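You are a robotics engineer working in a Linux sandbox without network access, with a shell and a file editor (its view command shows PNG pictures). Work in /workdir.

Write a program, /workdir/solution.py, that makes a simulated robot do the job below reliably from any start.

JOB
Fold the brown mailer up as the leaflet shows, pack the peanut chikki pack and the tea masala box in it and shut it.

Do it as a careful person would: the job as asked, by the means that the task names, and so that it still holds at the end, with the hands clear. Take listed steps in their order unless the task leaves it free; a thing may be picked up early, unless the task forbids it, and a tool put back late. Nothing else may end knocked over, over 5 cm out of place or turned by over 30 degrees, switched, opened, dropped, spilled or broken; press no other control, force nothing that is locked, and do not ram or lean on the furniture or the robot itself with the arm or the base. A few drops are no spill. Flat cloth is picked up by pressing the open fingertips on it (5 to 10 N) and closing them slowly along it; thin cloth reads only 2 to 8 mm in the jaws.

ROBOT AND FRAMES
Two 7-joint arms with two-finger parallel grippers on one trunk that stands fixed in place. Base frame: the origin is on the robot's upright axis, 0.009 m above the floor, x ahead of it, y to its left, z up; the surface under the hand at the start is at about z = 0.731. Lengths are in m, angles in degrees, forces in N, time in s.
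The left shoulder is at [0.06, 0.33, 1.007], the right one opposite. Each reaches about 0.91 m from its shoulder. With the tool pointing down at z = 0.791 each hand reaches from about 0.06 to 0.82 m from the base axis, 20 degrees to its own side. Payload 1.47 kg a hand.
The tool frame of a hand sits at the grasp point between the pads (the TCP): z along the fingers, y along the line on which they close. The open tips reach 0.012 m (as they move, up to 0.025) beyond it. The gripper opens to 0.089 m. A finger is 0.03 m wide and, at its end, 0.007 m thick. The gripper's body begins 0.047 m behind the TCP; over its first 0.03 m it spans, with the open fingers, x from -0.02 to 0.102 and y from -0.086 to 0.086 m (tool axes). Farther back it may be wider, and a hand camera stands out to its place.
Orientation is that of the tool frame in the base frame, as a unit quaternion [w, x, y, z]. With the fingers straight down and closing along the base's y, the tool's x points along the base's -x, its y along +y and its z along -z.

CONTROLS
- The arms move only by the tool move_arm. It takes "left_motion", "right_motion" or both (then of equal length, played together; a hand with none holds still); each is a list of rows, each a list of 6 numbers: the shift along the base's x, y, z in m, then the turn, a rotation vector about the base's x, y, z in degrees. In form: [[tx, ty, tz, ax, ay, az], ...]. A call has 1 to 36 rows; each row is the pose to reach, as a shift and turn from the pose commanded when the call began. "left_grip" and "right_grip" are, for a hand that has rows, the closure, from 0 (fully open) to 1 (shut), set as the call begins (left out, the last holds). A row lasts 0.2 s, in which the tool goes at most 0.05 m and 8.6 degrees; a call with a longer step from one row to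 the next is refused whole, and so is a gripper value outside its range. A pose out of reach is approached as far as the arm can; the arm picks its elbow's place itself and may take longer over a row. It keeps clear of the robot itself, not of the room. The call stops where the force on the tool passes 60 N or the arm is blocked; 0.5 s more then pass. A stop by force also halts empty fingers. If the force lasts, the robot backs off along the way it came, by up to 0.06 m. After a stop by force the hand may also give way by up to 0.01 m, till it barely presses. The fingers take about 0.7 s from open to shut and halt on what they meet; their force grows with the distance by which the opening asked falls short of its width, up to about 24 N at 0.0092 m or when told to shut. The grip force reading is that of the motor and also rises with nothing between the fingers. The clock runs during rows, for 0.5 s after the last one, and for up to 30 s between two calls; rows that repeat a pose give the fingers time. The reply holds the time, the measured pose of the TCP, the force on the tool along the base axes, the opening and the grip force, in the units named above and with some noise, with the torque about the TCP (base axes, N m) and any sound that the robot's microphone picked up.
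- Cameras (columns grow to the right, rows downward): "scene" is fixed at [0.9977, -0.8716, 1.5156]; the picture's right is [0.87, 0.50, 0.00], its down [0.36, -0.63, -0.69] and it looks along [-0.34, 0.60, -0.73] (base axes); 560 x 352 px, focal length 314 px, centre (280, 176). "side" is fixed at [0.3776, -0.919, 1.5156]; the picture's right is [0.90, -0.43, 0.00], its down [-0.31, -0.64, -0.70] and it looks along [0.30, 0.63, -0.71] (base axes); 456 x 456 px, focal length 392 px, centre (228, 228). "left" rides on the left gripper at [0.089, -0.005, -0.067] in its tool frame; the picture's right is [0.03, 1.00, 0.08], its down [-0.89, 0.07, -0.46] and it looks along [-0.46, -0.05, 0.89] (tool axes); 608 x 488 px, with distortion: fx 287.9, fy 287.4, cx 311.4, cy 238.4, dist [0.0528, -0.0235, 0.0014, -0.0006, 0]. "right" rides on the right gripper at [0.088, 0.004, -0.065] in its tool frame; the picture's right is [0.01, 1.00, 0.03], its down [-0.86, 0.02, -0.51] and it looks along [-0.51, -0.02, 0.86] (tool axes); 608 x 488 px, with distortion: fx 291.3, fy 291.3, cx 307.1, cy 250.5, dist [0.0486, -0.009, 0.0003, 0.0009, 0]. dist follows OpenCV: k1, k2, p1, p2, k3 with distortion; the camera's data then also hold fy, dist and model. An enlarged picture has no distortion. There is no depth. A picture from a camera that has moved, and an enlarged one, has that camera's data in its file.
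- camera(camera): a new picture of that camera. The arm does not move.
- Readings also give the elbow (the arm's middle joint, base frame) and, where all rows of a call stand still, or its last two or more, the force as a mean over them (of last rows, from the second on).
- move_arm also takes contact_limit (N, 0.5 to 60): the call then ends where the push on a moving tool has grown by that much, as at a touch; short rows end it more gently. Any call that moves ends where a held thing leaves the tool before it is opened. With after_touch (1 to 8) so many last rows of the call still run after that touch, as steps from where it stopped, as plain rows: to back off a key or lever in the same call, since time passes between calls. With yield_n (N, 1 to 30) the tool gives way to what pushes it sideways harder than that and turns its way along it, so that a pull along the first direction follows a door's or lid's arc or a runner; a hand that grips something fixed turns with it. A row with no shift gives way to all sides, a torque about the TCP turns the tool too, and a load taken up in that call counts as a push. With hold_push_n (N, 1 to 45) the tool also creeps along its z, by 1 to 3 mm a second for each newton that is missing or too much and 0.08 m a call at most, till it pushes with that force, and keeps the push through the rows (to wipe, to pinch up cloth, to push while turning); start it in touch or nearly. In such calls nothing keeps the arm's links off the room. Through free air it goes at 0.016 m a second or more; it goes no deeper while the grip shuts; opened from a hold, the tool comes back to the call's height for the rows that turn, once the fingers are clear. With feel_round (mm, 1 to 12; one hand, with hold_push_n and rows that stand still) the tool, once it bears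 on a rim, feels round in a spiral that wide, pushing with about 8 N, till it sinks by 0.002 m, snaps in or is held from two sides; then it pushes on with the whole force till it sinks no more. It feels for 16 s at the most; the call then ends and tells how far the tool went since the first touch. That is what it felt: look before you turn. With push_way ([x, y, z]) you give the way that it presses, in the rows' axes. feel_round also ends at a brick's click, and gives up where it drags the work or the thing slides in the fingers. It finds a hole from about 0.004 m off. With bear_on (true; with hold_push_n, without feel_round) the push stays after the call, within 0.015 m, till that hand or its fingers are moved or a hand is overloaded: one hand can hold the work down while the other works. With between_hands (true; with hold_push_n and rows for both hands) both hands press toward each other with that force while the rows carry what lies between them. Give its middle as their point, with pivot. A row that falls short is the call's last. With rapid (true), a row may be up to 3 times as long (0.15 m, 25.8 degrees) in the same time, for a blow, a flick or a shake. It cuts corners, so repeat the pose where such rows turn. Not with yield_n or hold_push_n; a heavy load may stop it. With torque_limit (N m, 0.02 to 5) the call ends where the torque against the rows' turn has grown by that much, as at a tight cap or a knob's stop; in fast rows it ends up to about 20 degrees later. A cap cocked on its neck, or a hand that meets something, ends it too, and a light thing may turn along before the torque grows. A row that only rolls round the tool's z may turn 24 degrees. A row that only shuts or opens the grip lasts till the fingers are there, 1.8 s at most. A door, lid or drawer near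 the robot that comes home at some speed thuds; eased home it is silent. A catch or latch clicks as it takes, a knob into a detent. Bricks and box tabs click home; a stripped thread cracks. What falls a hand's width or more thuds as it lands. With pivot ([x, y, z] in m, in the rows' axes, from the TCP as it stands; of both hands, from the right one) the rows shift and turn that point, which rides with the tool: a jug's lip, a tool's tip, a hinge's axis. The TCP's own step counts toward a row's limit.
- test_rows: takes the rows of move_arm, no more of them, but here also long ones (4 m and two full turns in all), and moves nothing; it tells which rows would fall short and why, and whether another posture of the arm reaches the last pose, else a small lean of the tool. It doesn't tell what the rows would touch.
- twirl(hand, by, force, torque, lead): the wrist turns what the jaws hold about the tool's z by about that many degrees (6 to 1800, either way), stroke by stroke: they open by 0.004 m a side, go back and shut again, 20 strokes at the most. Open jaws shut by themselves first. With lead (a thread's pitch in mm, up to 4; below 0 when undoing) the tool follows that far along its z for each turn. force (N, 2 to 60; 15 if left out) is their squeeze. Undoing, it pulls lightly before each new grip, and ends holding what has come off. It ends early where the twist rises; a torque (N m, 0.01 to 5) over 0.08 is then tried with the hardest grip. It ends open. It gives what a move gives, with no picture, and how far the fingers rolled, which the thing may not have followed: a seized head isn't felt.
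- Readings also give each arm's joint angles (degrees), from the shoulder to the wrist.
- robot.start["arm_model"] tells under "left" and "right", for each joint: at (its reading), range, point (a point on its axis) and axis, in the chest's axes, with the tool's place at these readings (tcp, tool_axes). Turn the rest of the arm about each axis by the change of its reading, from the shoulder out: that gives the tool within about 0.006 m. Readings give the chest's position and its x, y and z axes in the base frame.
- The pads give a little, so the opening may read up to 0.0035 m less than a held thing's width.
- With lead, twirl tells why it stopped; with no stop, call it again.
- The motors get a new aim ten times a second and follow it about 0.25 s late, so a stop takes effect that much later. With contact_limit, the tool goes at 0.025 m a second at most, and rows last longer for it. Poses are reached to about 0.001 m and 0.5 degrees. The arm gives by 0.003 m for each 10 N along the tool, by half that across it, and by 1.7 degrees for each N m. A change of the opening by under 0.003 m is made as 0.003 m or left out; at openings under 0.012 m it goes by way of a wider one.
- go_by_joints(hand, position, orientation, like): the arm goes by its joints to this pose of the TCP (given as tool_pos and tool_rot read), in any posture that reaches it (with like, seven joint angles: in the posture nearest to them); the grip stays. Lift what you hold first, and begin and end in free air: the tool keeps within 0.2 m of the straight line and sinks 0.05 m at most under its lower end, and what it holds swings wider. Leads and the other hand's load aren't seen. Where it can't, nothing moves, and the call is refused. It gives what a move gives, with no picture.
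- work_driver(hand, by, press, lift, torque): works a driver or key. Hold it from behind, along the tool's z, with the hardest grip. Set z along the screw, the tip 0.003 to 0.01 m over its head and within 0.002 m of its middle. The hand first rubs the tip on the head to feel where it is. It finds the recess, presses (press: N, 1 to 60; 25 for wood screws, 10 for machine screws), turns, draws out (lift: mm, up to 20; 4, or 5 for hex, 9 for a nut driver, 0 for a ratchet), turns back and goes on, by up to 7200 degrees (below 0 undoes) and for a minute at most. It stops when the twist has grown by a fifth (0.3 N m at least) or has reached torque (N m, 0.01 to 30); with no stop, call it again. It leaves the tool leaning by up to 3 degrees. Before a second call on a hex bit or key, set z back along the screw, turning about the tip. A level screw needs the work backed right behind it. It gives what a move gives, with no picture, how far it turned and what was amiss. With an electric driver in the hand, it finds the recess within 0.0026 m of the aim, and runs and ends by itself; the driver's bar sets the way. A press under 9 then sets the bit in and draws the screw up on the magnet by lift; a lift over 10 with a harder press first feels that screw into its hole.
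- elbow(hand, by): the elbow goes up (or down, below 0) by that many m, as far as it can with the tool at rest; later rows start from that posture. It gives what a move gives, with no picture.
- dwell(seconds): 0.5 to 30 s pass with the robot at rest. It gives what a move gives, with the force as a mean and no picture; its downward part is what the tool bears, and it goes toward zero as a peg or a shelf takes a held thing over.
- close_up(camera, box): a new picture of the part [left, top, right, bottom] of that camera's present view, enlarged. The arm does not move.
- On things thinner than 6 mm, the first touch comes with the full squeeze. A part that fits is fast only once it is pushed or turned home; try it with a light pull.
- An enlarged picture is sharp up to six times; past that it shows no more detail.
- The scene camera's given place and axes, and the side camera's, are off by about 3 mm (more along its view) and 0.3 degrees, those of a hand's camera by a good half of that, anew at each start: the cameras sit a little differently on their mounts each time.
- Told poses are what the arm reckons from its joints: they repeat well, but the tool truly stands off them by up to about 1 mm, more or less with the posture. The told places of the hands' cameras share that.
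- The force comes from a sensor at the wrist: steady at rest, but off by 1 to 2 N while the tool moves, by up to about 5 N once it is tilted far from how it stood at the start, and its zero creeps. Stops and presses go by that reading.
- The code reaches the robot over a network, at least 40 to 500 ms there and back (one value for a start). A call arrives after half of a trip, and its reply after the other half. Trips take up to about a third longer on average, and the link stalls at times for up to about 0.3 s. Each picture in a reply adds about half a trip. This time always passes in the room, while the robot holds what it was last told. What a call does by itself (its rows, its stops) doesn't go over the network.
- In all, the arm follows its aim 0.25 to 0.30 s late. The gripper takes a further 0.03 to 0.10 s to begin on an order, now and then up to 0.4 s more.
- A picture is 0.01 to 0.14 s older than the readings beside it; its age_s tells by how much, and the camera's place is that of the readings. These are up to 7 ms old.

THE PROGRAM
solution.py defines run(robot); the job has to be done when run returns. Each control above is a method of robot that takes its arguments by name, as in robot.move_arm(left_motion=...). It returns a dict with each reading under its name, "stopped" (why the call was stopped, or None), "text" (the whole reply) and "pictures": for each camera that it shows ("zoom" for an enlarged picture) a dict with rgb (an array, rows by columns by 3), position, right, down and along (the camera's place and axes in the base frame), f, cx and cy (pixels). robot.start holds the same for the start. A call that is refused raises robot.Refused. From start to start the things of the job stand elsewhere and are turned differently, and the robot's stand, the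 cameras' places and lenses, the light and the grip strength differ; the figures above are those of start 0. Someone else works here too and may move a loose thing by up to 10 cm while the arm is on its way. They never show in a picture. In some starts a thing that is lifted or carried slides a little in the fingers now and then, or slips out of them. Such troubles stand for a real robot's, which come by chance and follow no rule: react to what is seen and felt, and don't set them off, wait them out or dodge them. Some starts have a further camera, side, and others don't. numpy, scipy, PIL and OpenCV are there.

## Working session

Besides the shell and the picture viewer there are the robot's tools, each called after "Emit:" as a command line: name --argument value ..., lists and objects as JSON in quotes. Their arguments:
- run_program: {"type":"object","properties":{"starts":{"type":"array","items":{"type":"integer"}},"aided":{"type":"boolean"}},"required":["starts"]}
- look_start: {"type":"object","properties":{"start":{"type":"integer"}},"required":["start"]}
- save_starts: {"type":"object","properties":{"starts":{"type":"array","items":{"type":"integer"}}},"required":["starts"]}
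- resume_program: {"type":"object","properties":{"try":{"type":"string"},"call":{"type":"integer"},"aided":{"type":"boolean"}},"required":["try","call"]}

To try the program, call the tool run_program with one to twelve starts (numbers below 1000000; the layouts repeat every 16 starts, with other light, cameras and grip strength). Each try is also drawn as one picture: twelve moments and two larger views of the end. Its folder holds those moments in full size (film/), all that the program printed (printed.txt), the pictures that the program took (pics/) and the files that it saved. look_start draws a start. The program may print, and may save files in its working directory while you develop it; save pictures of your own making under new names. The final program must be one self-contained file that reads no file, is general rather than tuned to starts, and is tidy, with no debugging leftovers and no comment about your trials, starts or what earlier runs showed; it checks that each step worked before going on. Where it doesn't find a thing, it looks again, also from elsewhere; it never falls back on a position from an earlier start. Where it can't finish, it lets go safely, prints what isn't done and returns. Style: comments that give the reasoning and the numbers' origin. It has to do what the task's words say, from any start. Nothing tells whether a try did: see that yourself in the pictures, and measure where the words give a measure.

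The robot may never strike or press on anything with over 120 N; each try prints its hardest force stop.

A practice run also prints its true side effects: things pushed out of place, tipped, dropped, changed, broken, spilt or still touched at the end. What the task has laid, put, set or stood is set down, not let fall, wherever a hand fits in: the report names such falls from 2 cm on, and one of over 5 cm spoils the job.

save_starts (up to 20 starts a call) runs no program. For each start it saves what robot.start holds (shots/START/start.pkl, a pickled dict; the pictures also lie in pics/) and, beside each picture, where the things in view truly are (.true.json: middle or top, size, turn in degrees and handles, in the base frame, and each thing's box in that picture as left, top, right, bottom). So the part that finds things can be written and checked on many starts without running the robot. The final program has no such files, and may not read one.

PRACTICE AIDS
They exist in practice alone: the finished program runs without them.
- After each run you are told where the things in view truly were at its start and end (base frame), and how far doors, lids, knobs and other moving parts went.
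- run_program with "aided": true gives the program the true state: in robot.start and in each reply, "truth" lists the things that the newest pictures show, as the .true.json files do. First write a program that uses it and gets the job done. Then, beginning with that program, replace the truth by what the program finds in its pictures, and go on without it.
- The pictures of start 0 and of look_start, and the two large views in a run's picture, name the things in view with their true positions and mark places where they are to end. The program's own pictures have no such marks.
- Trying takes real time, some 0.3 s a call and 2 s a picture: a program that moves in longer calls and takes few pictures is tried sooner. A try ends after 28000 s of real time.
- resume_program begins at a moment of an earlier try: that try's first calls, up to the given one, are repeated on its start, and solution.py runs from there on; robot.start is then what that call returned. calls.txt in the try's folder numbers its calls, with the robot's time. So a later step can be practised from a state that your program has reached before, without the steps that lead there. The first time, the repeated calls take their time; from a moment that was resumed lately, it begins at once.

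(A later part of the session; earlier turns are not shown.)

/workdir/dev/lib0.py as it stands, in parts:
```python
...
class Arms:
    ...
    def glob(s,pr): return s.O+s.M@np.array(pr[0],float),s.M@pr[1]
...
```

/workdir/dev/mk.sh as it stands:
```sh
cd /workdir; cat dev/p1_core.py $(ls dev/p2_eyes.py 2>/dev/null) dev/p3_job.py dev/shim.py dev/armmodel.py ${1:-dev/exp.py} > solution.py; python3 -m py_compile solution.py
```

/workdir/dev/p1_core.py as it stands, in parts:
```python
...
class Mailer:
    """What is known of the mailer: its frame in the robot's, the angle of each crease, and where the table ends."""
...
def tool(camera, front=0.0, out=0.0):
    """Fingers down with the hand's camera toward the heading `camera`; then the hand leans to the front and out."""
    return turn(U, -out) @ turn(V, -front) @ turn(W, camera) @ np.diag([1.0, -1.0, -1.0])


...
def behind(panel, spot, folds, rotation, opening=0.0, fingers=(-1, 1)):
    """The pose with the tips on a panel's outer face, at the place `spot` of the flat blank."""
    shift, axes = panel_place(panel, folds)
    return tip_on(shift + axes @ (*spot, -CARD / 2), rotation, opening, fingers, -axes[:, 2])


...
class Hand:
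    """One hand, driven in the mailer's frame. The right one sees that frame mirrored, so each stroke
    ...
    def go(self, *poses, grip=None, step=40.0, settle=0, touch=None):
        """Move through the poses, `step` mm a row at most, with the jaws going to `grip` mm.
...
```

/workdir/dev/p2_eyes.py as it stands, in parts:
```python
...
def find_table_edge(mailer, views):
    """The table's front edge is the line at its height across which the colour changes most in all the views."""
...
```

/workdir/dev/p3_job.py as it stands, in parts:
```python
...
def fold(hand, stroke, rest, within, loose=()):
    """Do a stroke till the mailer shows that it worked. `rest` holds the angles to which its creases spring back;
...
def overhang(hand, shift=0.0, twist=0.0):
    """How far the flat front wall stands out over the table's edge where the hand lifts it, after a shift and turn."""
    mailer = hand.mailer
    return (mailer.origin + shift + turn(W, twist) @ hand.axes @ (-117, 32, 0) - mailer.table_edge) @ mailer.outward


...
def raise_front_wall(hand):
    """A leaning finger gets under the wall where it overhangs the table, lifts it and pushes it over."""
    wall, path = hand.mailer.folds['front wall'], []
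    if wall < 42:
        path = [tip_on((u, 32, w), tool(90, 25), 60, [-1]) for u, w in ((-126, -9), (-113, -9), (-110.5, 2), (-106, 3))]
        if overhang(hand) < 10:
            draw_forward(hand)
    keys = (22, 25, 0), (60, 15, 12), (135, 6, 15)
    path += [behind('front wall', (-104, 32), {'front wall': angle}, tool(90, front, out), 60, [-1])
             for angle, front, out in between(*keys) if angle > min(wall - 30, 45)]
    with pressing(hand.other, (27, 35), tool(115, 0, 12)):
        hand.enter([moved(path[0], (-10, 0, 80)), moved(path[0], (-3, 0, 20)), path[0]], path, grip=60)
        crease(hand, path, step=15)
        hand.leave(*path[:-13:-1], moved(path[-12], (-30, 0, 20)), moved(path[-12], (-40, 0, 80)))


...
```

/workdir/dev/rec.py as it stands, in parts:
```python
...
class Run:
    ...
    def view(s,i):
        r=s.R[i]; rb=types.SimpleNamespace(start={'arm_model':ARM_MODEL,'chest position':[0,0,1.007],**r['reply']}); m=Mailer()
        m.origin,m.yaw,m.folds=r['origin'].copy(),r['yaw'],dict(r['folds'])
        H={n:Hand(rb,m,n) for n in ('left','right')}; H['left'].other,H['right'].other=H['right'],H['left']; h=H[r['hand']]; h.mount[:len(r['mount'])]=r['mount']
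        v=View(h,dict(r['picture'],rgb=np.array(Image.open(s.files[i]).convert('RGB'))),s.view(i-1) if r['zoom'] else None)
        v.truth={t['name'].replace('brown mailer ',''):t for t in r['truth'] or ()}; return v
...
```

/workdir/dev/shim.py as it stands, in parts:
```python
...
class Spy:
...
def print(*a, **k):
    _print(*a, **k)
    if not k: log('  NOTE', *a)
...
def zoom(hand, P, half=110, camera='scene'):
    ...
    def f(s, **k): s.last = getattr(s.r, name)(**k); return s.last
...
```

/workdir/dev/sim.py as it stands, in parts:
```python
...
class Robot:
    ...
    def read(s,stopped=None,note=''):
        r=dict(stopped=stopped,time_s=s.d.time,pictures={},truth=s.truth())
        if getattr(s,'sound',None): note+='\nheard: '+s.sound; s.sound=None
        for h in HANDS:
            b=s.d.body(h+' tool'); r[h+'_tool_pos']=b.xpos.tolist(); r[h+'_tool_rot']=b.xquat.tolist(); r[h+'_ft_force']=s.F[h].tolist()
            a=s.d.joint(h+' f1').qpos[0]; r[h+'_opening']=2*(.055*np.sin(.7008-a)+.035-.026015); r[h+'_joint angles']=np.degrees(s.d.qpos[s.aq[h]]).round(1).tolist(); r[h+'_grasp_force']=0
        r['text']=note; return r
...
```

```bash
cd /workdir && cat > dev/mkexp.py <<'E'
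"mkexp.py BODYFILE RUN:N ... : exp file that restores the program's knowledge at log call N (a SEEN line); resume at N-1"
import sys; sys.path.insert(0,'/workdir/dev')
from rec import *
S=[]
for a in sys.argv[2:]:
    name,n=a.split(':'); n=int(n); r=Run(name)
    zs=[i for i,x in enumerate(r.R) if x['zoom']][:6]; vs=[r.view(i-1) for i in zs]; m=vs[0].hand.mailer
    mounts={x['hand']:np.r_[x['mount'],np.zeros(9)][:9].tolist() for x in r.R}
    for v in vs: v.hand.mount[:]=mounts[v.hand.name]
    nx=r.R[zs[-1]+1]; m.origin,m.yaw=nx['origin'].copy(),nx['yaw']; find_table_edge(m,vs)
    i=max(i for i,x in enumerate(r.R) if x['n']<=n); nx=r.R[i+1]
    S.append(dict(name=name,key=list(map(float,r.R[i]['picture']['position'])),mounts=mounts,origin=nx['origin'].tolist(),yaw=float(nx['yaw']),folds={k:float(v) for k,v in nx['folds'].items()},table_edge=m.table_edge.tolist(),outward=m.outward.tolist()))
open('/workdir/dev/exp10.py','w').write('''STATES = %r
def restore(robot, verbose=1):
    s = min(STATES, key=lambda s: np.linalg.norm(np.array(s['key']) - robot.start['pictures']['zoom']['position']))
    robot = Spy(robot); robot.verbose = verbose; m = Mailer(); m.squared = True
    hands = Hand(robot, m, 'left'), Hand(robot, m, 'right'); hands[0].other, hands[1].other = hands[::-1]
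    for k in ('origin', 'table_edge', 'outward'): setattr(m, k, np.array(s[k]))
    m.yaw, m.folds = s['yaw'], s['folds']
    for h in hands: h.mount[:] = s['mounts'][h.name]
    return s['name'], m, hands
'''%S+open(sys.argv[1]).read())
E
for d in 070_start168 070_start170 068_start164 070_start172; do grep -B12 -m1 "prise<raise_front" runs/$d/log.txt | grep SEEN | cut -c1-90; done; grep -B22 -m1 "prise<raise_front" runs/070_start168/log.txt | cut -c1-120; grep -B10 -m1 "prise<raise_front" runs/070_start170/log.txt | cut -c1-120
```

```text
  SEEN #119 bw=62 lbe=2 llw=28 | [584.9 -26.2 735.1] 2.2 
  SEEN #134 bw=72 lbe=2 llw=4 | [584.6 -27.3 735.1] 1.3 
  SEEN #143 bw=71 lbe=2 llw=4 | [584.4 -27.3 735.1] 1.3 
  SEEN #92 bw=62 lbe=2 llw=28 | [581.7   8.1 740.4] -1.3 
  SEEN #103 bw=62 lbe=2 llw=29 | [582.1   8.1 740.4] -1.2 
  SEEN #118 bw=71 lbe=2 llw=4 | [581.8   6.8 740.4] -2.1 
  SEEN #127 bw=71 lbe=2 llw=4 | [581.7   6.6 740.4] -2.1 
  SEEN #105 bw=62 rbe=2 rlw=27 | [594.5 -56.9 731. ] -3.1 
  SEEN #115 bw=62 rbe=2 rlw=27 | [594.4 -56.7 731. ] -3.2 
  SEEN #130 bw=71 rbe=2 rlw=3 | [594.8 -55.1 731. ] -2.4 
  SEEN #138 bw=72 rbe=2 rlw=3 | [594.9 -55.2 731. ] -2.4 
  SEEN #106 bw=62 lbe=2 llw=28 | [578.9  -7.6 735.3] 1.7 
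  SEEN #117 bw=62 lbe=2 llw=28 | [578.8  -7.4 735.3] 1.7 
  SEEN #132 bw=71 lbe=2 llw=4 | [579.   -9.  735.3] 0.9 
  SEEN #141 bw=71 lbe=2 llw=4 | [578.6  -9.  735.3] 0.9 
#86  prise l [183.5 106.5  65.5] F [-0.5  0.1 -0.2] o60.1  
#87  raise_back_wall<fold l [175.8 106.9  41.7] F [ 0.5  0.1 -0.1] o60.1  
#88  pinch<raise_back_wall l [175.8 115.1  35.7] F [ 1.4 -0.9  0. ] o3.1  
#91  square_up<raise_back_wall l [189.5  99.1  36. ] F [ 0.2 -0.4  0.2] o2.7  
#99  raise_back_wall<fold l [154.8 117.1  81.2] F [ 2.2  2.4 -0.3] o3.1  
#100  raise_back_wall<fold l [250.1  55.2  68.5] F [ 1.1  0.1 -0.1] o79.6  
#101  crease<raise_back_wall l [-100.7   51.8  142.8] F [1.2 0.3 0.3] o80.0  
#106 swing_to look<see_mailer l [-41.3 147.2 330.2] F [-0.2 -0.2 -0.3] o79.6  
#107  look<see_mailer l [-41.4 147.2 330.1] F [-0.1 -0.1 -0.4] o88.9  
  SEEN #109 bw=62 llw=28 | [585.  -26.1 735.1] 2.1 
#117 swing_to look<see_mailer l [-42.9 146.9 330.2] F [-0.1  0.  -0.3] o88.9  
  SEEN #119 bw=62 lbe=2 llw=28 | [584.9 -26.2 735.1] 2.2 
#123  pinch<flatten_wing l [ 90.2 128.5 134.2] F [-0.8  0.2  0. ] o2.7  
#124  crease<flatten_wing l [ 50.4 130.7 138.5] F [ 1.4  1.7 -3. ] o2.7  
#126  flatten_wing<fold l [ 82.1 132.7 134.3] F [-0.3 -0.1 -3.4] o3.1  
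#127  flatten_wing<fold l [ 82.8 132.6 134.9] F [-0.  -0.6 -0.3] o49.9  
#131 swing_to look<see_mailer l [-41.2 146.4 329.6] F [-0.6 -0.8 -0.2] o49.9  
#132  look<see_mailer l [-41.3 146.4 329.6] F [-0.7 -0.8  0. ] o88.9  
  SEEN #134 bw=72 lbe=2 llw=4 | [584.6 -27.3 735.1] 1.3 
#141 swing_to look<see_mailer l [-43.9 145.7 330.2] F [-0.5 -0.7 -0.1] o88.9  
  SEEN #143 bw=71 lbe=2 llw=4 | [584.4 -27.3 735.1] 1.3 
#144 swing_to enter<prise l [-130.5  260.   229.9] F [-0.6 -0.9 -0.1] o88.9 ['poor reach 12 [ 50. -15. -33. 131.  -9.  6
#150  prise<raise_front_wall l [-84.7  31.7  21.8] F [-0.2 -0.3 -0.1] o74.9  
  SEEN #103 bw=62 lbe=2 llw=29 | [582.1   8.1 740.4] -1.2 
#107  pinch<flatten_wing l [ 89.9 128.3 135.2] F [ 1.  -0.3  2.1] o2.7  
#108  crease<flatten_wing l [ 49.5 130.1 138.7] F [1.1 2.5 0. ] o2.7  
#110  flatten_wing<fold l [ 82.2 132.7 135. ] F [0.1 0.5 0.1] o2.7  
#111  flatten_wing<fold l [ 82.4 132.5 134.8] F [-0.1 -0.1 -0.4] o49.8  
#115 swing_to look<see_mailer l [-50.1 143.2 329.7] F [ 0.2  0.1 -0.5] o49.8  
#116  look<see_mailer l [-50.1 143.3 329.8] F [ 0.3  0.2 -0.5] o88.5  
  SEEN #118 bw=71 lbe=2 llw=4 | [581.8   6.8 740.4] -2.1 
#125 swing_to look<see_mailer l [-52.9 142.8 329.6] F [ 0.4 -0.1 -0.5] o88.5  
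  SEEN #127 bw=71 lbe=2 llw=4 | [581.7   6.6 740.4] -2.1 
#134  prise<raise_front_wall l [-85.1  32.2  20.5] F [0.1 0.1 0.1] o75.6  
```

```bash
cd /workdir && cat > /tmp/body.py <<'E'
def run(robot):
    global draw_forward
    name, m, hands = restore(robot); near = hands[1] if '164' in name else hands[0]
    print('overhang', overhang(near))
    if '164' in name: draw_forward = lambda hand: None
    global crease
    c = crease
    def crease(hand, poses, **k):
        for p in poses[:6]: hand.go(p, settle=2, **k)
        c(hand, poses[5:], **k)
    fold(near, raise_front_wall, {'front wall': 74}, 14); print('overhang', overhang(near), m.folds['front wall'])
E
python3 dev/mkexp.py /tmp/body.py 070_start168:134 070_start170:118 068_start164:130 070_start172:132 && sh dev/mk.sh dev/exp10.py
```

```text
(no output)
```

Emit:
resume_program --try "070_start168" --call 133

```text
start 168: the program ran to its end; ended at 368 s after 38 calls; force stops 0; side effects: none; picture: runs/071_start168/film.png
truly, at the start (base frame, m): brown mailer middle [0.594, -0.042, 0.737], turned -77.0 degrees; peanut chikki pack middle [0.73, 0.315, 0.745], turned -106.0 degrees; brown mailer inside top [0.598, -0.041, 0.738], turned -77.0 degrees; tea masala box middle [0.554, -0.292, 0.746], turned -133.0 degrees; brown mailer right front ear middle [0.538, -0.172, 0.737], turned to -0.0 degrees (shut 90.0, open 0.0); cleaner bottle middle [0.674, 0.482, 0.861], turned 81.0 degrees; brown mailer front wall middle [0.511, -0.062, 0.737], turned to 0.0 degrees (shut 90.0, open 0.0); brown mailer right outer wall middle [0.622, -0.164, 0.737], turned to -0.0 degrees (shut 90.0, open 0.0); brown mailer right wall top middle [0.63, -0.198, 0.737], turned to 0.0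 degrees (shut 90.0, open 0.0); brown mailer right inner wall middle [0.638, -0.231, 0.737], turned to 0.0 degrees (shut 90.0, open 0.0); brown mailer left front ear middle [0.486, 0.049, 0.737], turned to -0.0 degrees (shut 90.0, open 0.0); brown mailer right back ear middle [0.701, -0.134, 0.737], turned to 0.0 degrees (shut 90.0, open 0.0); brown mailer back wall middle [0.677, -0.023, 0.737], turned to -0.0 degrees (shut 90.0, open 0.0); brown mailer left outer wall middle [0.565, 0.079, 0.737], turned to -0.0 degrees (shut 90.0, open 0.0)
truly, at the end (base frame, m): brown mailer middle [0.571, -0.031, 0.737], turned -86.0 degrees; peanut chikki pack middle [0.73, 0.315, 0.745], turned -106.0 degrees; brown mailer inside top [0.575, -0.031, 0.738], turned -86.0 degrees; tea masala box middle [0.7, -0.326, 0.746], turned -133.0 degrees; brown mailer right front ear middle [0.517, -0.149, 0.766], turned to 0.3 degrees (shut 90.0, open 0.0); brown mailer left lid wing middle [0.658, 0.08, 0.845], turned to 0.9 degrees (shut 90.0, open 0.0); brown mailer tuck flap middle [0.693, -0.023, 0.92], turned to 0.2 degrees (shut 90.0, open 0.0); brown mailer right inner wall middle [0.585, -0.225, 0.737], turned to -0.0 degrees (shut 90.0, open 0.0); brown mailer right wall top middle [0.583, -0.191, 0.737], turned to -0.0 degrees (shut 90.0, open 0.0); brown mailer right outer wall middle [0.58, -0.156, 0.737], turned to 0.2 degrees (shut 90.0, open 0.0); brown mailer right lid wing middle [0.673, -0.129, 0.845], turned to 0.2 degrees (shut 90.0, open 0.0); brown mailer lid middle [0.665, -0.025, 0.845], turned to 0.6 degrees (shut 90.0, open 0.0); brown mailer left front ear middle [0.501, 0.078, 0.766], turned to 0.0 degrees (shut 90.0, open 0.0); brown mailer right back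 ear middle [0.644, -0.14, 0.765], turned to 0.2 degrees (shut 90.0, open 0.0); brown mailer left back ear middle [0.628, 0.087, 0.765], turned to 0.0 degrees (shut 90.0, open 0.0); brown mailer left wall top middle [0.56, 0.128, 0.737], turned to -0.0 degrees (shut 90.0, open 0.0)
truly, parts that move: brown mailer right front ear turns from 90 (shut) to 0 (open) degrees: -0 at the start, -0 to 0.3 on the way, 0.3 at the end; brown mailer front wall turns from 90 (shut) to 0 (open) degrees: 0 at the start, 0 to 127.7 on the way, 73.2 at the end; brown mailer right outer wall turns from 90 (shut) to 0 (open) degrees: -0 at the start, -0 to 0.7 on the way, 0.2 at the end; brown mailer right wall top turns from 90 (shut) to 0 (open) degrees: 0 at the start, 0 to 0 on the way, -0 at the end; brown mailer right inner wall turns from 90 (shut) to 0 (open) degrees: 0 at the start, 0 to 0 on the way, -0 at the end; brown mailer left front ear turns from 90 (shut) to 0 (open) degrees: -0 at the start, -0 to -0 on the way, 0 at the end; brown mailer right back ear turns from 90 (shut) to 0 (open) degrees: 0 at the start, 0 to 0.2 on the way, 0.2 at the end; brown mailer back wall turns from 90 (shut) to 0 (open) degrees: -0 at the start, -0 to 131.1 on the way, 69.2 at the end
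overhang -3.435771268852791
overhang 11.968240676764811 73.79279911688755
```

Emit:
resume_program --try "068_start164" --call 129

```text
start 164: the program ran to its end; ended at 312 s after 27 calls; force stops 0; side effects: none; picture: runs/072_start164/film.png
truly, at the start (base frame, m): brown mailer middle [0.603, -0.073, 0.733], turned -110.0 degrees; peanut chikki pack middle [0.691, 0.315, 0.74], turned -95.0 degrees; brown mailer inside top [0.607, -0.075, 0.734], turned -110.0 degrees; tea masala box middle [0.668, -0.331, 0.742], turned -121.0 degrees; brown mailer left front ear middle [0.563, 0.062, 0.733], turned to -0.0 degrees (shut 90.0, open 0.0); brown mailer front wall middle [0.523, -0.044, 0.733], turned to 0.0 degrees (shut 90.0, open 0.0); brown mailer left outer wall middle [0.646, 0.044, 0.733], turned to -0.0 degrees (shut 90.0, open 0.0); brown mailer left wall top middle [0.658, 0.077, 0.733], turned to 0.0 degrees (shut 90.0, open 0.0); brown mailer left inner wall middle [0.67, 0.109, 0.733], turned to 0.0 degrees (shut 90.0, open 0.0); brown mailer right front ear middle [0.485, -0.151, 0.733], turned to -0.0 degrees (shut 90.0, open 0.0); brown mailer right inner wall middle [0.536, -0.256, 0.733], turned to 0.0 degrees (shut 90.0, open 0.0); brown mailer right wall top middle [0.548, -0.223, 0.733], turned to 0.0 degrees (shut 90.0, open 0.0); brown mailer right outer wall middle [0.56, -0.191, 0.733], turned to -0.0 degrees (shut 90.0, open 0.0); brown mailer left back ear middle [0.721, 0.004, 0.733], turned to 0.0 degrees (shut 90.0, open 0.0); brown mailer back wall middle [0.683, -0.103, 0.733], turned to -0.0 degrees (shut 90.0, open 0.0); brown mailer right back ear middle [0.643, -0.209, 0.733], turned to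 0.0 degrees (shut 90.0, open 0.0)
truly, at the end (base frame, m): brown mailer middle [0.598, -0.054, 0.733], turned -91.0 degrees; peanut chikki pack middle [0.691, 0.315, 0.74], turned -95.0 degrees; brown mailer inside top [0.602, -0.054, 0.734], turned -91.0 degrees; tea masala box middle [0.636, -0.416, 0.742], turned -121.0 degrees; brown mailer left front ear middle [0.537, 0.06, 0.762], turned to 0.3 degrees (shut 90.0, open 0.0); brown mailer right lid wing middle [0.692, -0.16, 0.841], turned to 1.6 degrees (shut 90.0, open 0.0); brown mailer left inner wall middle [0.6, 0.14, 0.733], turned to -0.0 degrees (shut 90.0, open 0.0); brown mailer tuck flap middle [0.723, -0.056, 0.915], turned to 0.2 degrees (shut 90.0, open 0.0); brown mailer left wall top middle [0.6, 0.106, 0.733], turned to -0.0 degrees (shut 90.0, open 0.0); brown mailer left outer wall middle [0.599, 0.071, 0.733], turned to 0.2 degrees (shut 90.0, open 0.0); brown mailer left lid wing middle [0.695, 0.05, 0.841], turned to 0.2 degrees (shut 90.0, open 0.0); brown mailer lid middle [0.694, -0.055, 0.841], turned to -1.1 degrees (shut 90.0, open 0.0); brown mailer right front ear middle [0.534, -0.167, 0.762], turned to 0.0 degrees (shut 90.0, open 0.0); brown mailer left back ear middle [0.664, 0.059, 0.761], turned to 0.1 degrees (shut 90.0, open 0.0); cleaner bottle middle [0.58, 0.488, 0.857], turned -8.0 degrees; brown mailer right back ear middle [0.662, -0.169, 0.761], turned to 0.0 degrees (shut 90.0, open 0.0)
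truly, parts that move: brown mailer left front ear turns from 90 (shut) to 0 (open) degrees: -0 at the start, -0 to 0.3 on the way, 0.3 at the end; brown mailer front wall turns from 90 (shut) to 0 (open) degrees: 0 at the start, 0 to 127.3 on the way, 72.8 at the end; brown mailer left outer wall turns from 90 (shut) to 0 (open) degrees: -0 at the start, -0 to 0.7 on the way, 0.2 at the end; brown mailer left wall top turns from 90 (shut) to 0 (open) degrees: 0 at the start, 0 to 0 on the way, -0 at the end; brown mailer left inner wall turns from 90 (shut) to 0 (open) degrees: 0 at the start, 0 to 0 on the way, -0 at the end; brown mailer right front ear turns from 90 (shut) to 0 (open) degrees: -0 at the start, -0 to -0 on the way, 0 at the end; brown mailer right inner wall turns from 90 (shut) to 0 (open) degrees: 0 at the start, 0 to 0 on the way, -0 at the end; brown mailer right wall top turns from 90 (shut) to 0 (open) degrees: 0 at the start, 0 to 0 on the way, 0 at the end
overhang 6.334408755484207
overhang 2.6494151906932695 73.67328045385362
```

```bash
cd /workdir && sh dev/mk.sh; for d in runs/071_* runs/072_*; do echo == $d; grep -v "look<" $d/log.txt | cut -c1-190; done
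```

```text
== runs/071_start168
  NOTE overhang -3.435771268852791
#5  pinch<draw_forward l [ 93.1 132.6 131.8] F [ 0.3 -0.3  0.3] o2.7  
#6  square_up<draw_forward l [ 71.9 133.9 132.2] F [ 1.  -0.   1.6] o2.7  
#7  draw_forward<raise_front_wall l [ 93.3 132.3 131.9] F [ 0.1 -0.2  0.2] o50.3  
  SEEN #12 bw=71 lbe=2 llw=3 | [568.7 -31.8 735.1] 5.6 
  SEEN #21 bw=70 lbe=2 llw=3 | [568.8 -31.2 735.1] 5.6 
#25  crease<raise_front_wall l [-104.8   32.4   25.3] F [0.  0.  0.1] o60.1  
#26  crease<raise_front_wall l [-92.8  32.3  24.2] F [-3.3  1.2  0.1] o60.8  
#27  crease<raise_front_wall l [-91.7  32.2  33.5] F [-4.3  1.3 -2. ] o60.8  
#28  crease<raise_front_wall l [-88.4  33.3  33.9] F [-7.4  4.2 -1.1] o61.6  
#29  crease<raise_front_wall l [-85.3  33.4  44.5] F [-7.4  4.  -2. ] o61.6  
#30  crease<raise_front_wall l [-81.6  34.1  50.2] F [-7.1  3.4 -0.9] o61.6  
#31  crease<crease l [ 7.2 36.4 66.3] F [-1.9 -1.7  3.8] o60.5  
  SEEN #39 bw=69 fw=74 lbe=2 llw=3 | [570.2 -30.4 735.1] 4.1 
  NOTE overhang 11.968240676764811 73.79279911688755
== runs/072_start164
  NOTE overhang 6.334408755484207
  SEEN #10 bw=71 rbe=2 rlw=3 | [594.6 -55.  731. ] -2.4 
#14  crease<raise_front_wall r [-104.9   31.8   25.4] F [-0.  -0.3 -0.1] o59.6  
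#15  crease<raise_front_wall r [-93.3  31.5  24.7] F [-3.1  0.8 -0.7] o60.3  
#16  crease<raise_front_wall r [-91.7  32.2  34.1] F [-5.1  0.5 -2.2] o60.3  
#17  crease<raise_front_wall r [-88.2  33.7  34.7] F [-7.2  3.  -1.8] o60.7  
#18  crease<raise_front_wall r [-84.6  34.   44.5] F [-7.8  2.8 -1.7] o61.1  
#19  crease<raise_front_wall r [-81.2  34.8  50.6] F [-6.1  3.6 -1.4] o60.7  
#20  crease<crease r [ 8.2 36.2 66.3] F [-1.6 -2.2  3.5] o59.9  
  SEEN #28 bw=70 fw=74 rbe=2 rlw=4 | [597.4 -55.5 731. ] -0.6 
  NOTE overhang 2.6494151906932695 73.67328045385362
```

```bash
cd /workdir && python3 - <<'E'
p='dev/p3_job.py'; s=open(p).read()
for a,b in ((", (-110.5, 2), (-106, 3))]",", (-110.5, 2))]"),
("""    keys = (22, 25, 0), (60, 15, 12), (135, 6, 15)
    path += [behind('front wall', (-104, 32), {'front wall': angle}, tool(90, front, out), 60, [-1])
             for angle, front, out in between""","""    keys = (22, -107, 25, 0), (60, -105, 15, 12), (135, -104, 6, 15)
    path += [behind('front wall', (u, 32), {'front wall': angle}, tool(90, front, out), 60, [-1])
             for angle, u, front, out in between""")):
    assert s.count(a)==1; s=s.replace(a,b)
open(p,'w').write(s)
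E
sh dev/mk.sh
grep -B4 -A6 "nothing was between" runs/070_start169/log.txt | grep -v "look<" | cut -c1-150; grep "PACK t" runs/070_start169/log.txt; echo; for d in runs/06[158]_* runs/070_*; do grep -E "shut_lid|lid again" $d/log.txt | cut -c1-110 | sed "s/^/${d#runs/} /; s/shut_lid<fold//;s/_start/ /" | grep -v "o5[34].*XX" | awk 'NR%3!=2'; done; grep -A8 "crease<shut_lid" runs/070_start170/log.txt | grep -v "look<" | cut -c1-170
```

```text
  PACK t #61 [ -9.9 334.    0. ] 98 [81.3 45.2 19.1]
#65  pick_up<bring l [-10.3 334.4  31.5] F [0.3 0.  0.2] o40.0  
  NOTE Trying the tea masala box again: nothing was between the fingers.
#66  back_out<let_go l [-10.3 334.4  31.5] F [0.2 0.  0.2] o50.0  
  SEEN #71  | [562.7 -43.5 745.8] -6.8 
  PACK t #61 [ -9.9 334.    0. ] 98 [81.3 45.2 19.1]
  PACK t #76 [ 72.6 312.5   0. ] 95 [81.3 45.2 19.1]
  PACK t #457 [123.7 268.9   0. ] 83 [81.3 45.3 19.1]
  PACK t #473 [ 10.5 -35.3   0. ] 180 [82.2 41.8 19. ]

061 133 #548   l [-43.6 -12.3 100. ] F [ 3.4 -2.3  1.5] o38.1  
061 133 #550  crease<shut_lid l [-52.4 -11.6  69.3] F [0.4 1.7 1.9] o53.9  
061 137 #557   r [-44.  -12.   99.8] F [ 2.7 -1.3  1.5] o39.5  
061 137 #559  crease<shut_lid r [-53.5 -11.8  68.7] F [0.8 0.  1.1] o54.9  
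061 138 #523   l [-44.2 -12.3  99.9] F [1.4 0.4 2. ] o39.5  
061 138 #525  crease<shut_lid l [-52.6 -12.6  70.4] F [-0.1  0.3  3.1] o53.6  
061 141 #520   l [-44.  -12.5  99.5] F [ 1.9 -2.6  0. ] o39.2  
061 141 #522  crease<shut_lid l [-53.1 -12.1  69.3] F [-0.3  1.2  0.9] o54.4  
061 142 #574   l [-44.1 -12.3  99.9] F [ 2.  -1.   1.2] o38.7  
061 142 #576  crease<shut_lid l [-53.5 -12.   68.9] F [ 0.8 -0.1  1.5] o53.9  
065 130 #596   l [-45.6 -12.6  99.4] F [-3.3 -0.4  2.1] o37.9  
065 130 #598  crease<shut_lid l [-52.9 -12.1  69.4] F [-1.6  1.1  2.3] o54.4  
065 143 #527   l [-44.9 -11.9  99.9] F [-0.7  0.9  2.3] o39.2  
065 143 #529  crease<shut_lid l [-52.9 -12.5  69.8] F [-0.4 -0.6  1.9] o53.9  
065 149 #544   l [-44.5 -12.4  99.8] F [ 2.9 -1.4  1.8] o40.0  
065 149 #546  crease<shut_lid l [-53.3 -12.3  69.3] F [ 0.8 -1.2  2.7] o54.8  
065 155 #615   r [-44.3 -12.3 100. ] F [ 2.6 -0.8  1.2] o39.6  
065 155 #617  crease<shut_lid r [-53.7 -12.4  70.1] F [ 0.4 -0.4  2.3] o54.0  
068 161 #557   l [-44.1 -12.  100.8] F [ 3.6 -1.9  0.9] o39.1  
068 161 #559  crease<shut_lid l [-53.4 -11.6  69.9] F [-0.3  1.6  2.5] o54.0  
068 163 #573   r [-44.8 -12.4  99.8] F [ 3.7 -2.   1.1] o38.4  
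068 163 #575  crease<shut_lid r [-53.1 -11.9  69.1] F [ 2.7 -0.4  1.4] o54.5  
068 164 #552   r [-45.7 -11.7  99. ] F [-2.5  0.6  1.7] o38.5  
068 164 #554  crease<shut_lid r [-53.2 -12.1  69.6] F [-0.9 -1.   2.1] o54.4  
068 166 #565   l [-46.2 -12.2  99.1] F [-2.3 -0.2  1.2] o37.7  
068 166 #567  crease<shut_lid l [-53.7 -12.1  69.7] F [0.7 0.5 1.8] o54.0  
068 167 #576   l [-46.3 -12.9  99.2] F [-3.1 -1.1  2.1] o37.5  
068 167 #578  crease<shut_lid l [-53.4 -12.4  69.8] F [-1.8 -0.5  2.1] o53.6  
070 160 #544   l [-44.  -12.3  99.9] F [ 1.7 -1.9  2. ] o39.5  
070 160 #546  crease<shut_lid l [-54.  -11.9  69.1] F [ 0.2 -0.3  1.9] o53.5  
070 162 #569   r [-45.6 -12.3  99.1] F [-2.2 -0.2  1.9] o37.5  
070 162 #571  crease<shut_lid r [-53.1 -11.4  69.1] F [-1.  -0.1  1.7] o54.1  
070 169 #554   r [-46.5 -11.1  99.3] F [-2.8  1.2  2.5] o36.7  
070 169 #556  crease<shut_lid r [-53.9 -11.3  70. ] F [-0.9 -0.1  2.5] o54.5  
070 170 #603   l [-44.  -12.7  99.7] F [ 2.2 -1.2  2.2] o39.5  
070 170 #607  crease<shut_lid l [-50.4 -12.3  82.5] F [-0.9 -0.   2.8] o54.0 ["stopped in row 2 (left hand): the force
070 170   NOTE Trying the lid again: the lid did not go home.
070 170 #634   l [-48.1 -11.6  93.8] F [1.5 0.6 2.7] o54.3  
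070 170 #635  crease<shut_lid l [-52.9 -12.   69.9] F [-0.2 -0.   0.6] o54.3  
070 172 #543   l [-43.7 -12.1 100. ] F [ 2.7 -1.7  1.8] o39.5  
070 172 #545  crease<shut_lid l [-52.9 -11.8  69.4] F [ 0.3 -0.6  3.1] o52.4  
#607  crease<shut_lid l [-50.4 -12.3  82.5] F [-0.9 -0.   2.8] o54.0 ["stopped in row 2 (left hand): the force on the tool changed by as much as was asked; the commanded 
#609  back_out<let_go l [-49.7 -12.6  83. ] F [ 4.2 -0.8  1.9] o64.2  
#612  back_out r [ -1.6 114.5  76. ] F [ 0.2 -0.9  1.8] o16.0  
#613  back_out<let_go r [ -1.8 114.4  75.1] F [-0.3  0.5 -0.2] o25.8  
  SEEN #618 bw=91 fw=89 lbe=94 lfe=93 liw=88 llw=92 low=90 lwt=91 l=93 rbe=93 rfe=90 riw=88 rlw=92 row=90 rwt=90 tf=83 | [589.3   5.6 740.4] -6.5 
  NOTE Trying the lid again: the lid did not go home.
--
#635  crease<shut_lid l [-52.9 -12.   69.9] F [-0.2 -0.   0.6] o54.3  
  SEEN #643 bw=92 fw=89 lbe=94 lfe=93 liw=88 llw=92 low=90 lwt=91 l=80 rbe=93 rfe=90 riw=88 rlw=92 row=90 rwt=89 tf=92 | [585.8   6.4 740.4] -4.5 
```

```bash
cd /workdir && grep -A6 "^#603" runs/070_start170/log.txt | cut -c1-200 | head -5; ls runs/070_start170/film | tail -4; cat > dev/ends.py <<'E'
"ends.py RUNDIR... : the last enlarged picture of each run (or RUN:N for the one before log call N)"
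import sys,glob,numpy as np,cv2; from PIL import Image
ims=[]
for a in sys.argv[1:]:
    if ':' in a:
        sys.path.insert(0,'/workdir/dev'); from rec import Run
        d,n=a.split(':'); r=Run(d.split('/')[-1]); f=r.files[max(i for i,x in enumerate(r.R) if x['n']<=int(n))]
    else: f=sorted(glob.glob(a+'/pics/*zoom.png'),key=lambda f:int(f.split('/')[-1].split('_')[0]))[-1]
    im=cv2.resize(np.array(Image.open(f).convert('RGB')),(456,365)); cv2.putText(im,a.split('/')[-1],(5,20),0,.6,(255,255,0),2); ims.append(im)
k=3 if len(ims) in(3,5,6,9) else min(4,len(ims))
while len(ims)%k: ims.append(ims[0]*0)
Image.fromarray(np.vstack([np.hstack(ims[i:i+k]) for i in range(0,len(ims),k)])).save('/tmp/ends.png')
E
python3 dev/ends.py runs/070_start170:618 runs/070_start170 runs/070_start172
```

```text
#603  shut_lid<fold l [-44.  -12.7  99.7] F [ 2.2 -1.2  2.2] o39.5  
#604  shut_lid<fold l [-47.4 -12.6  93.9] F [ 4.4 -0.5  1.2] o54.3  
#607  crease<shut_lid l [-50.4 -12.3  82.5] F [-0.9 -0.   2.8] o54.0 ["stopped in row 2 (left hand): the force on the tool changed by as much as was asked; the commanded pose now lies on the row's lin
#609  back_out<let_go l [-49.7 -12.6  83. ] F [ 4.2 -0.8  1.9] o64.2  
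#612  back_out r [ -1.6 114.5  76. ] F [ 0.2 -0.9  1.8] o16.0  
08_829s.png
09_974s.png
10_1210s.png
11_1398s.png
```

View /tmp/ends.png

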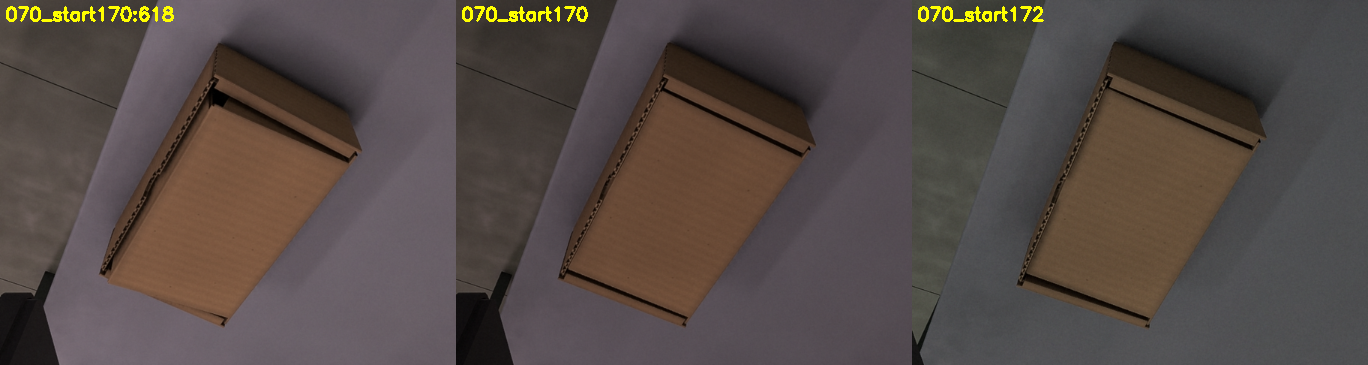

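```bash
cd /workdir && sh dev/mk.sh && grep -c "STATES" solution.py; grep -c "def draw_forward" solution.py
```

```text
0
1
```

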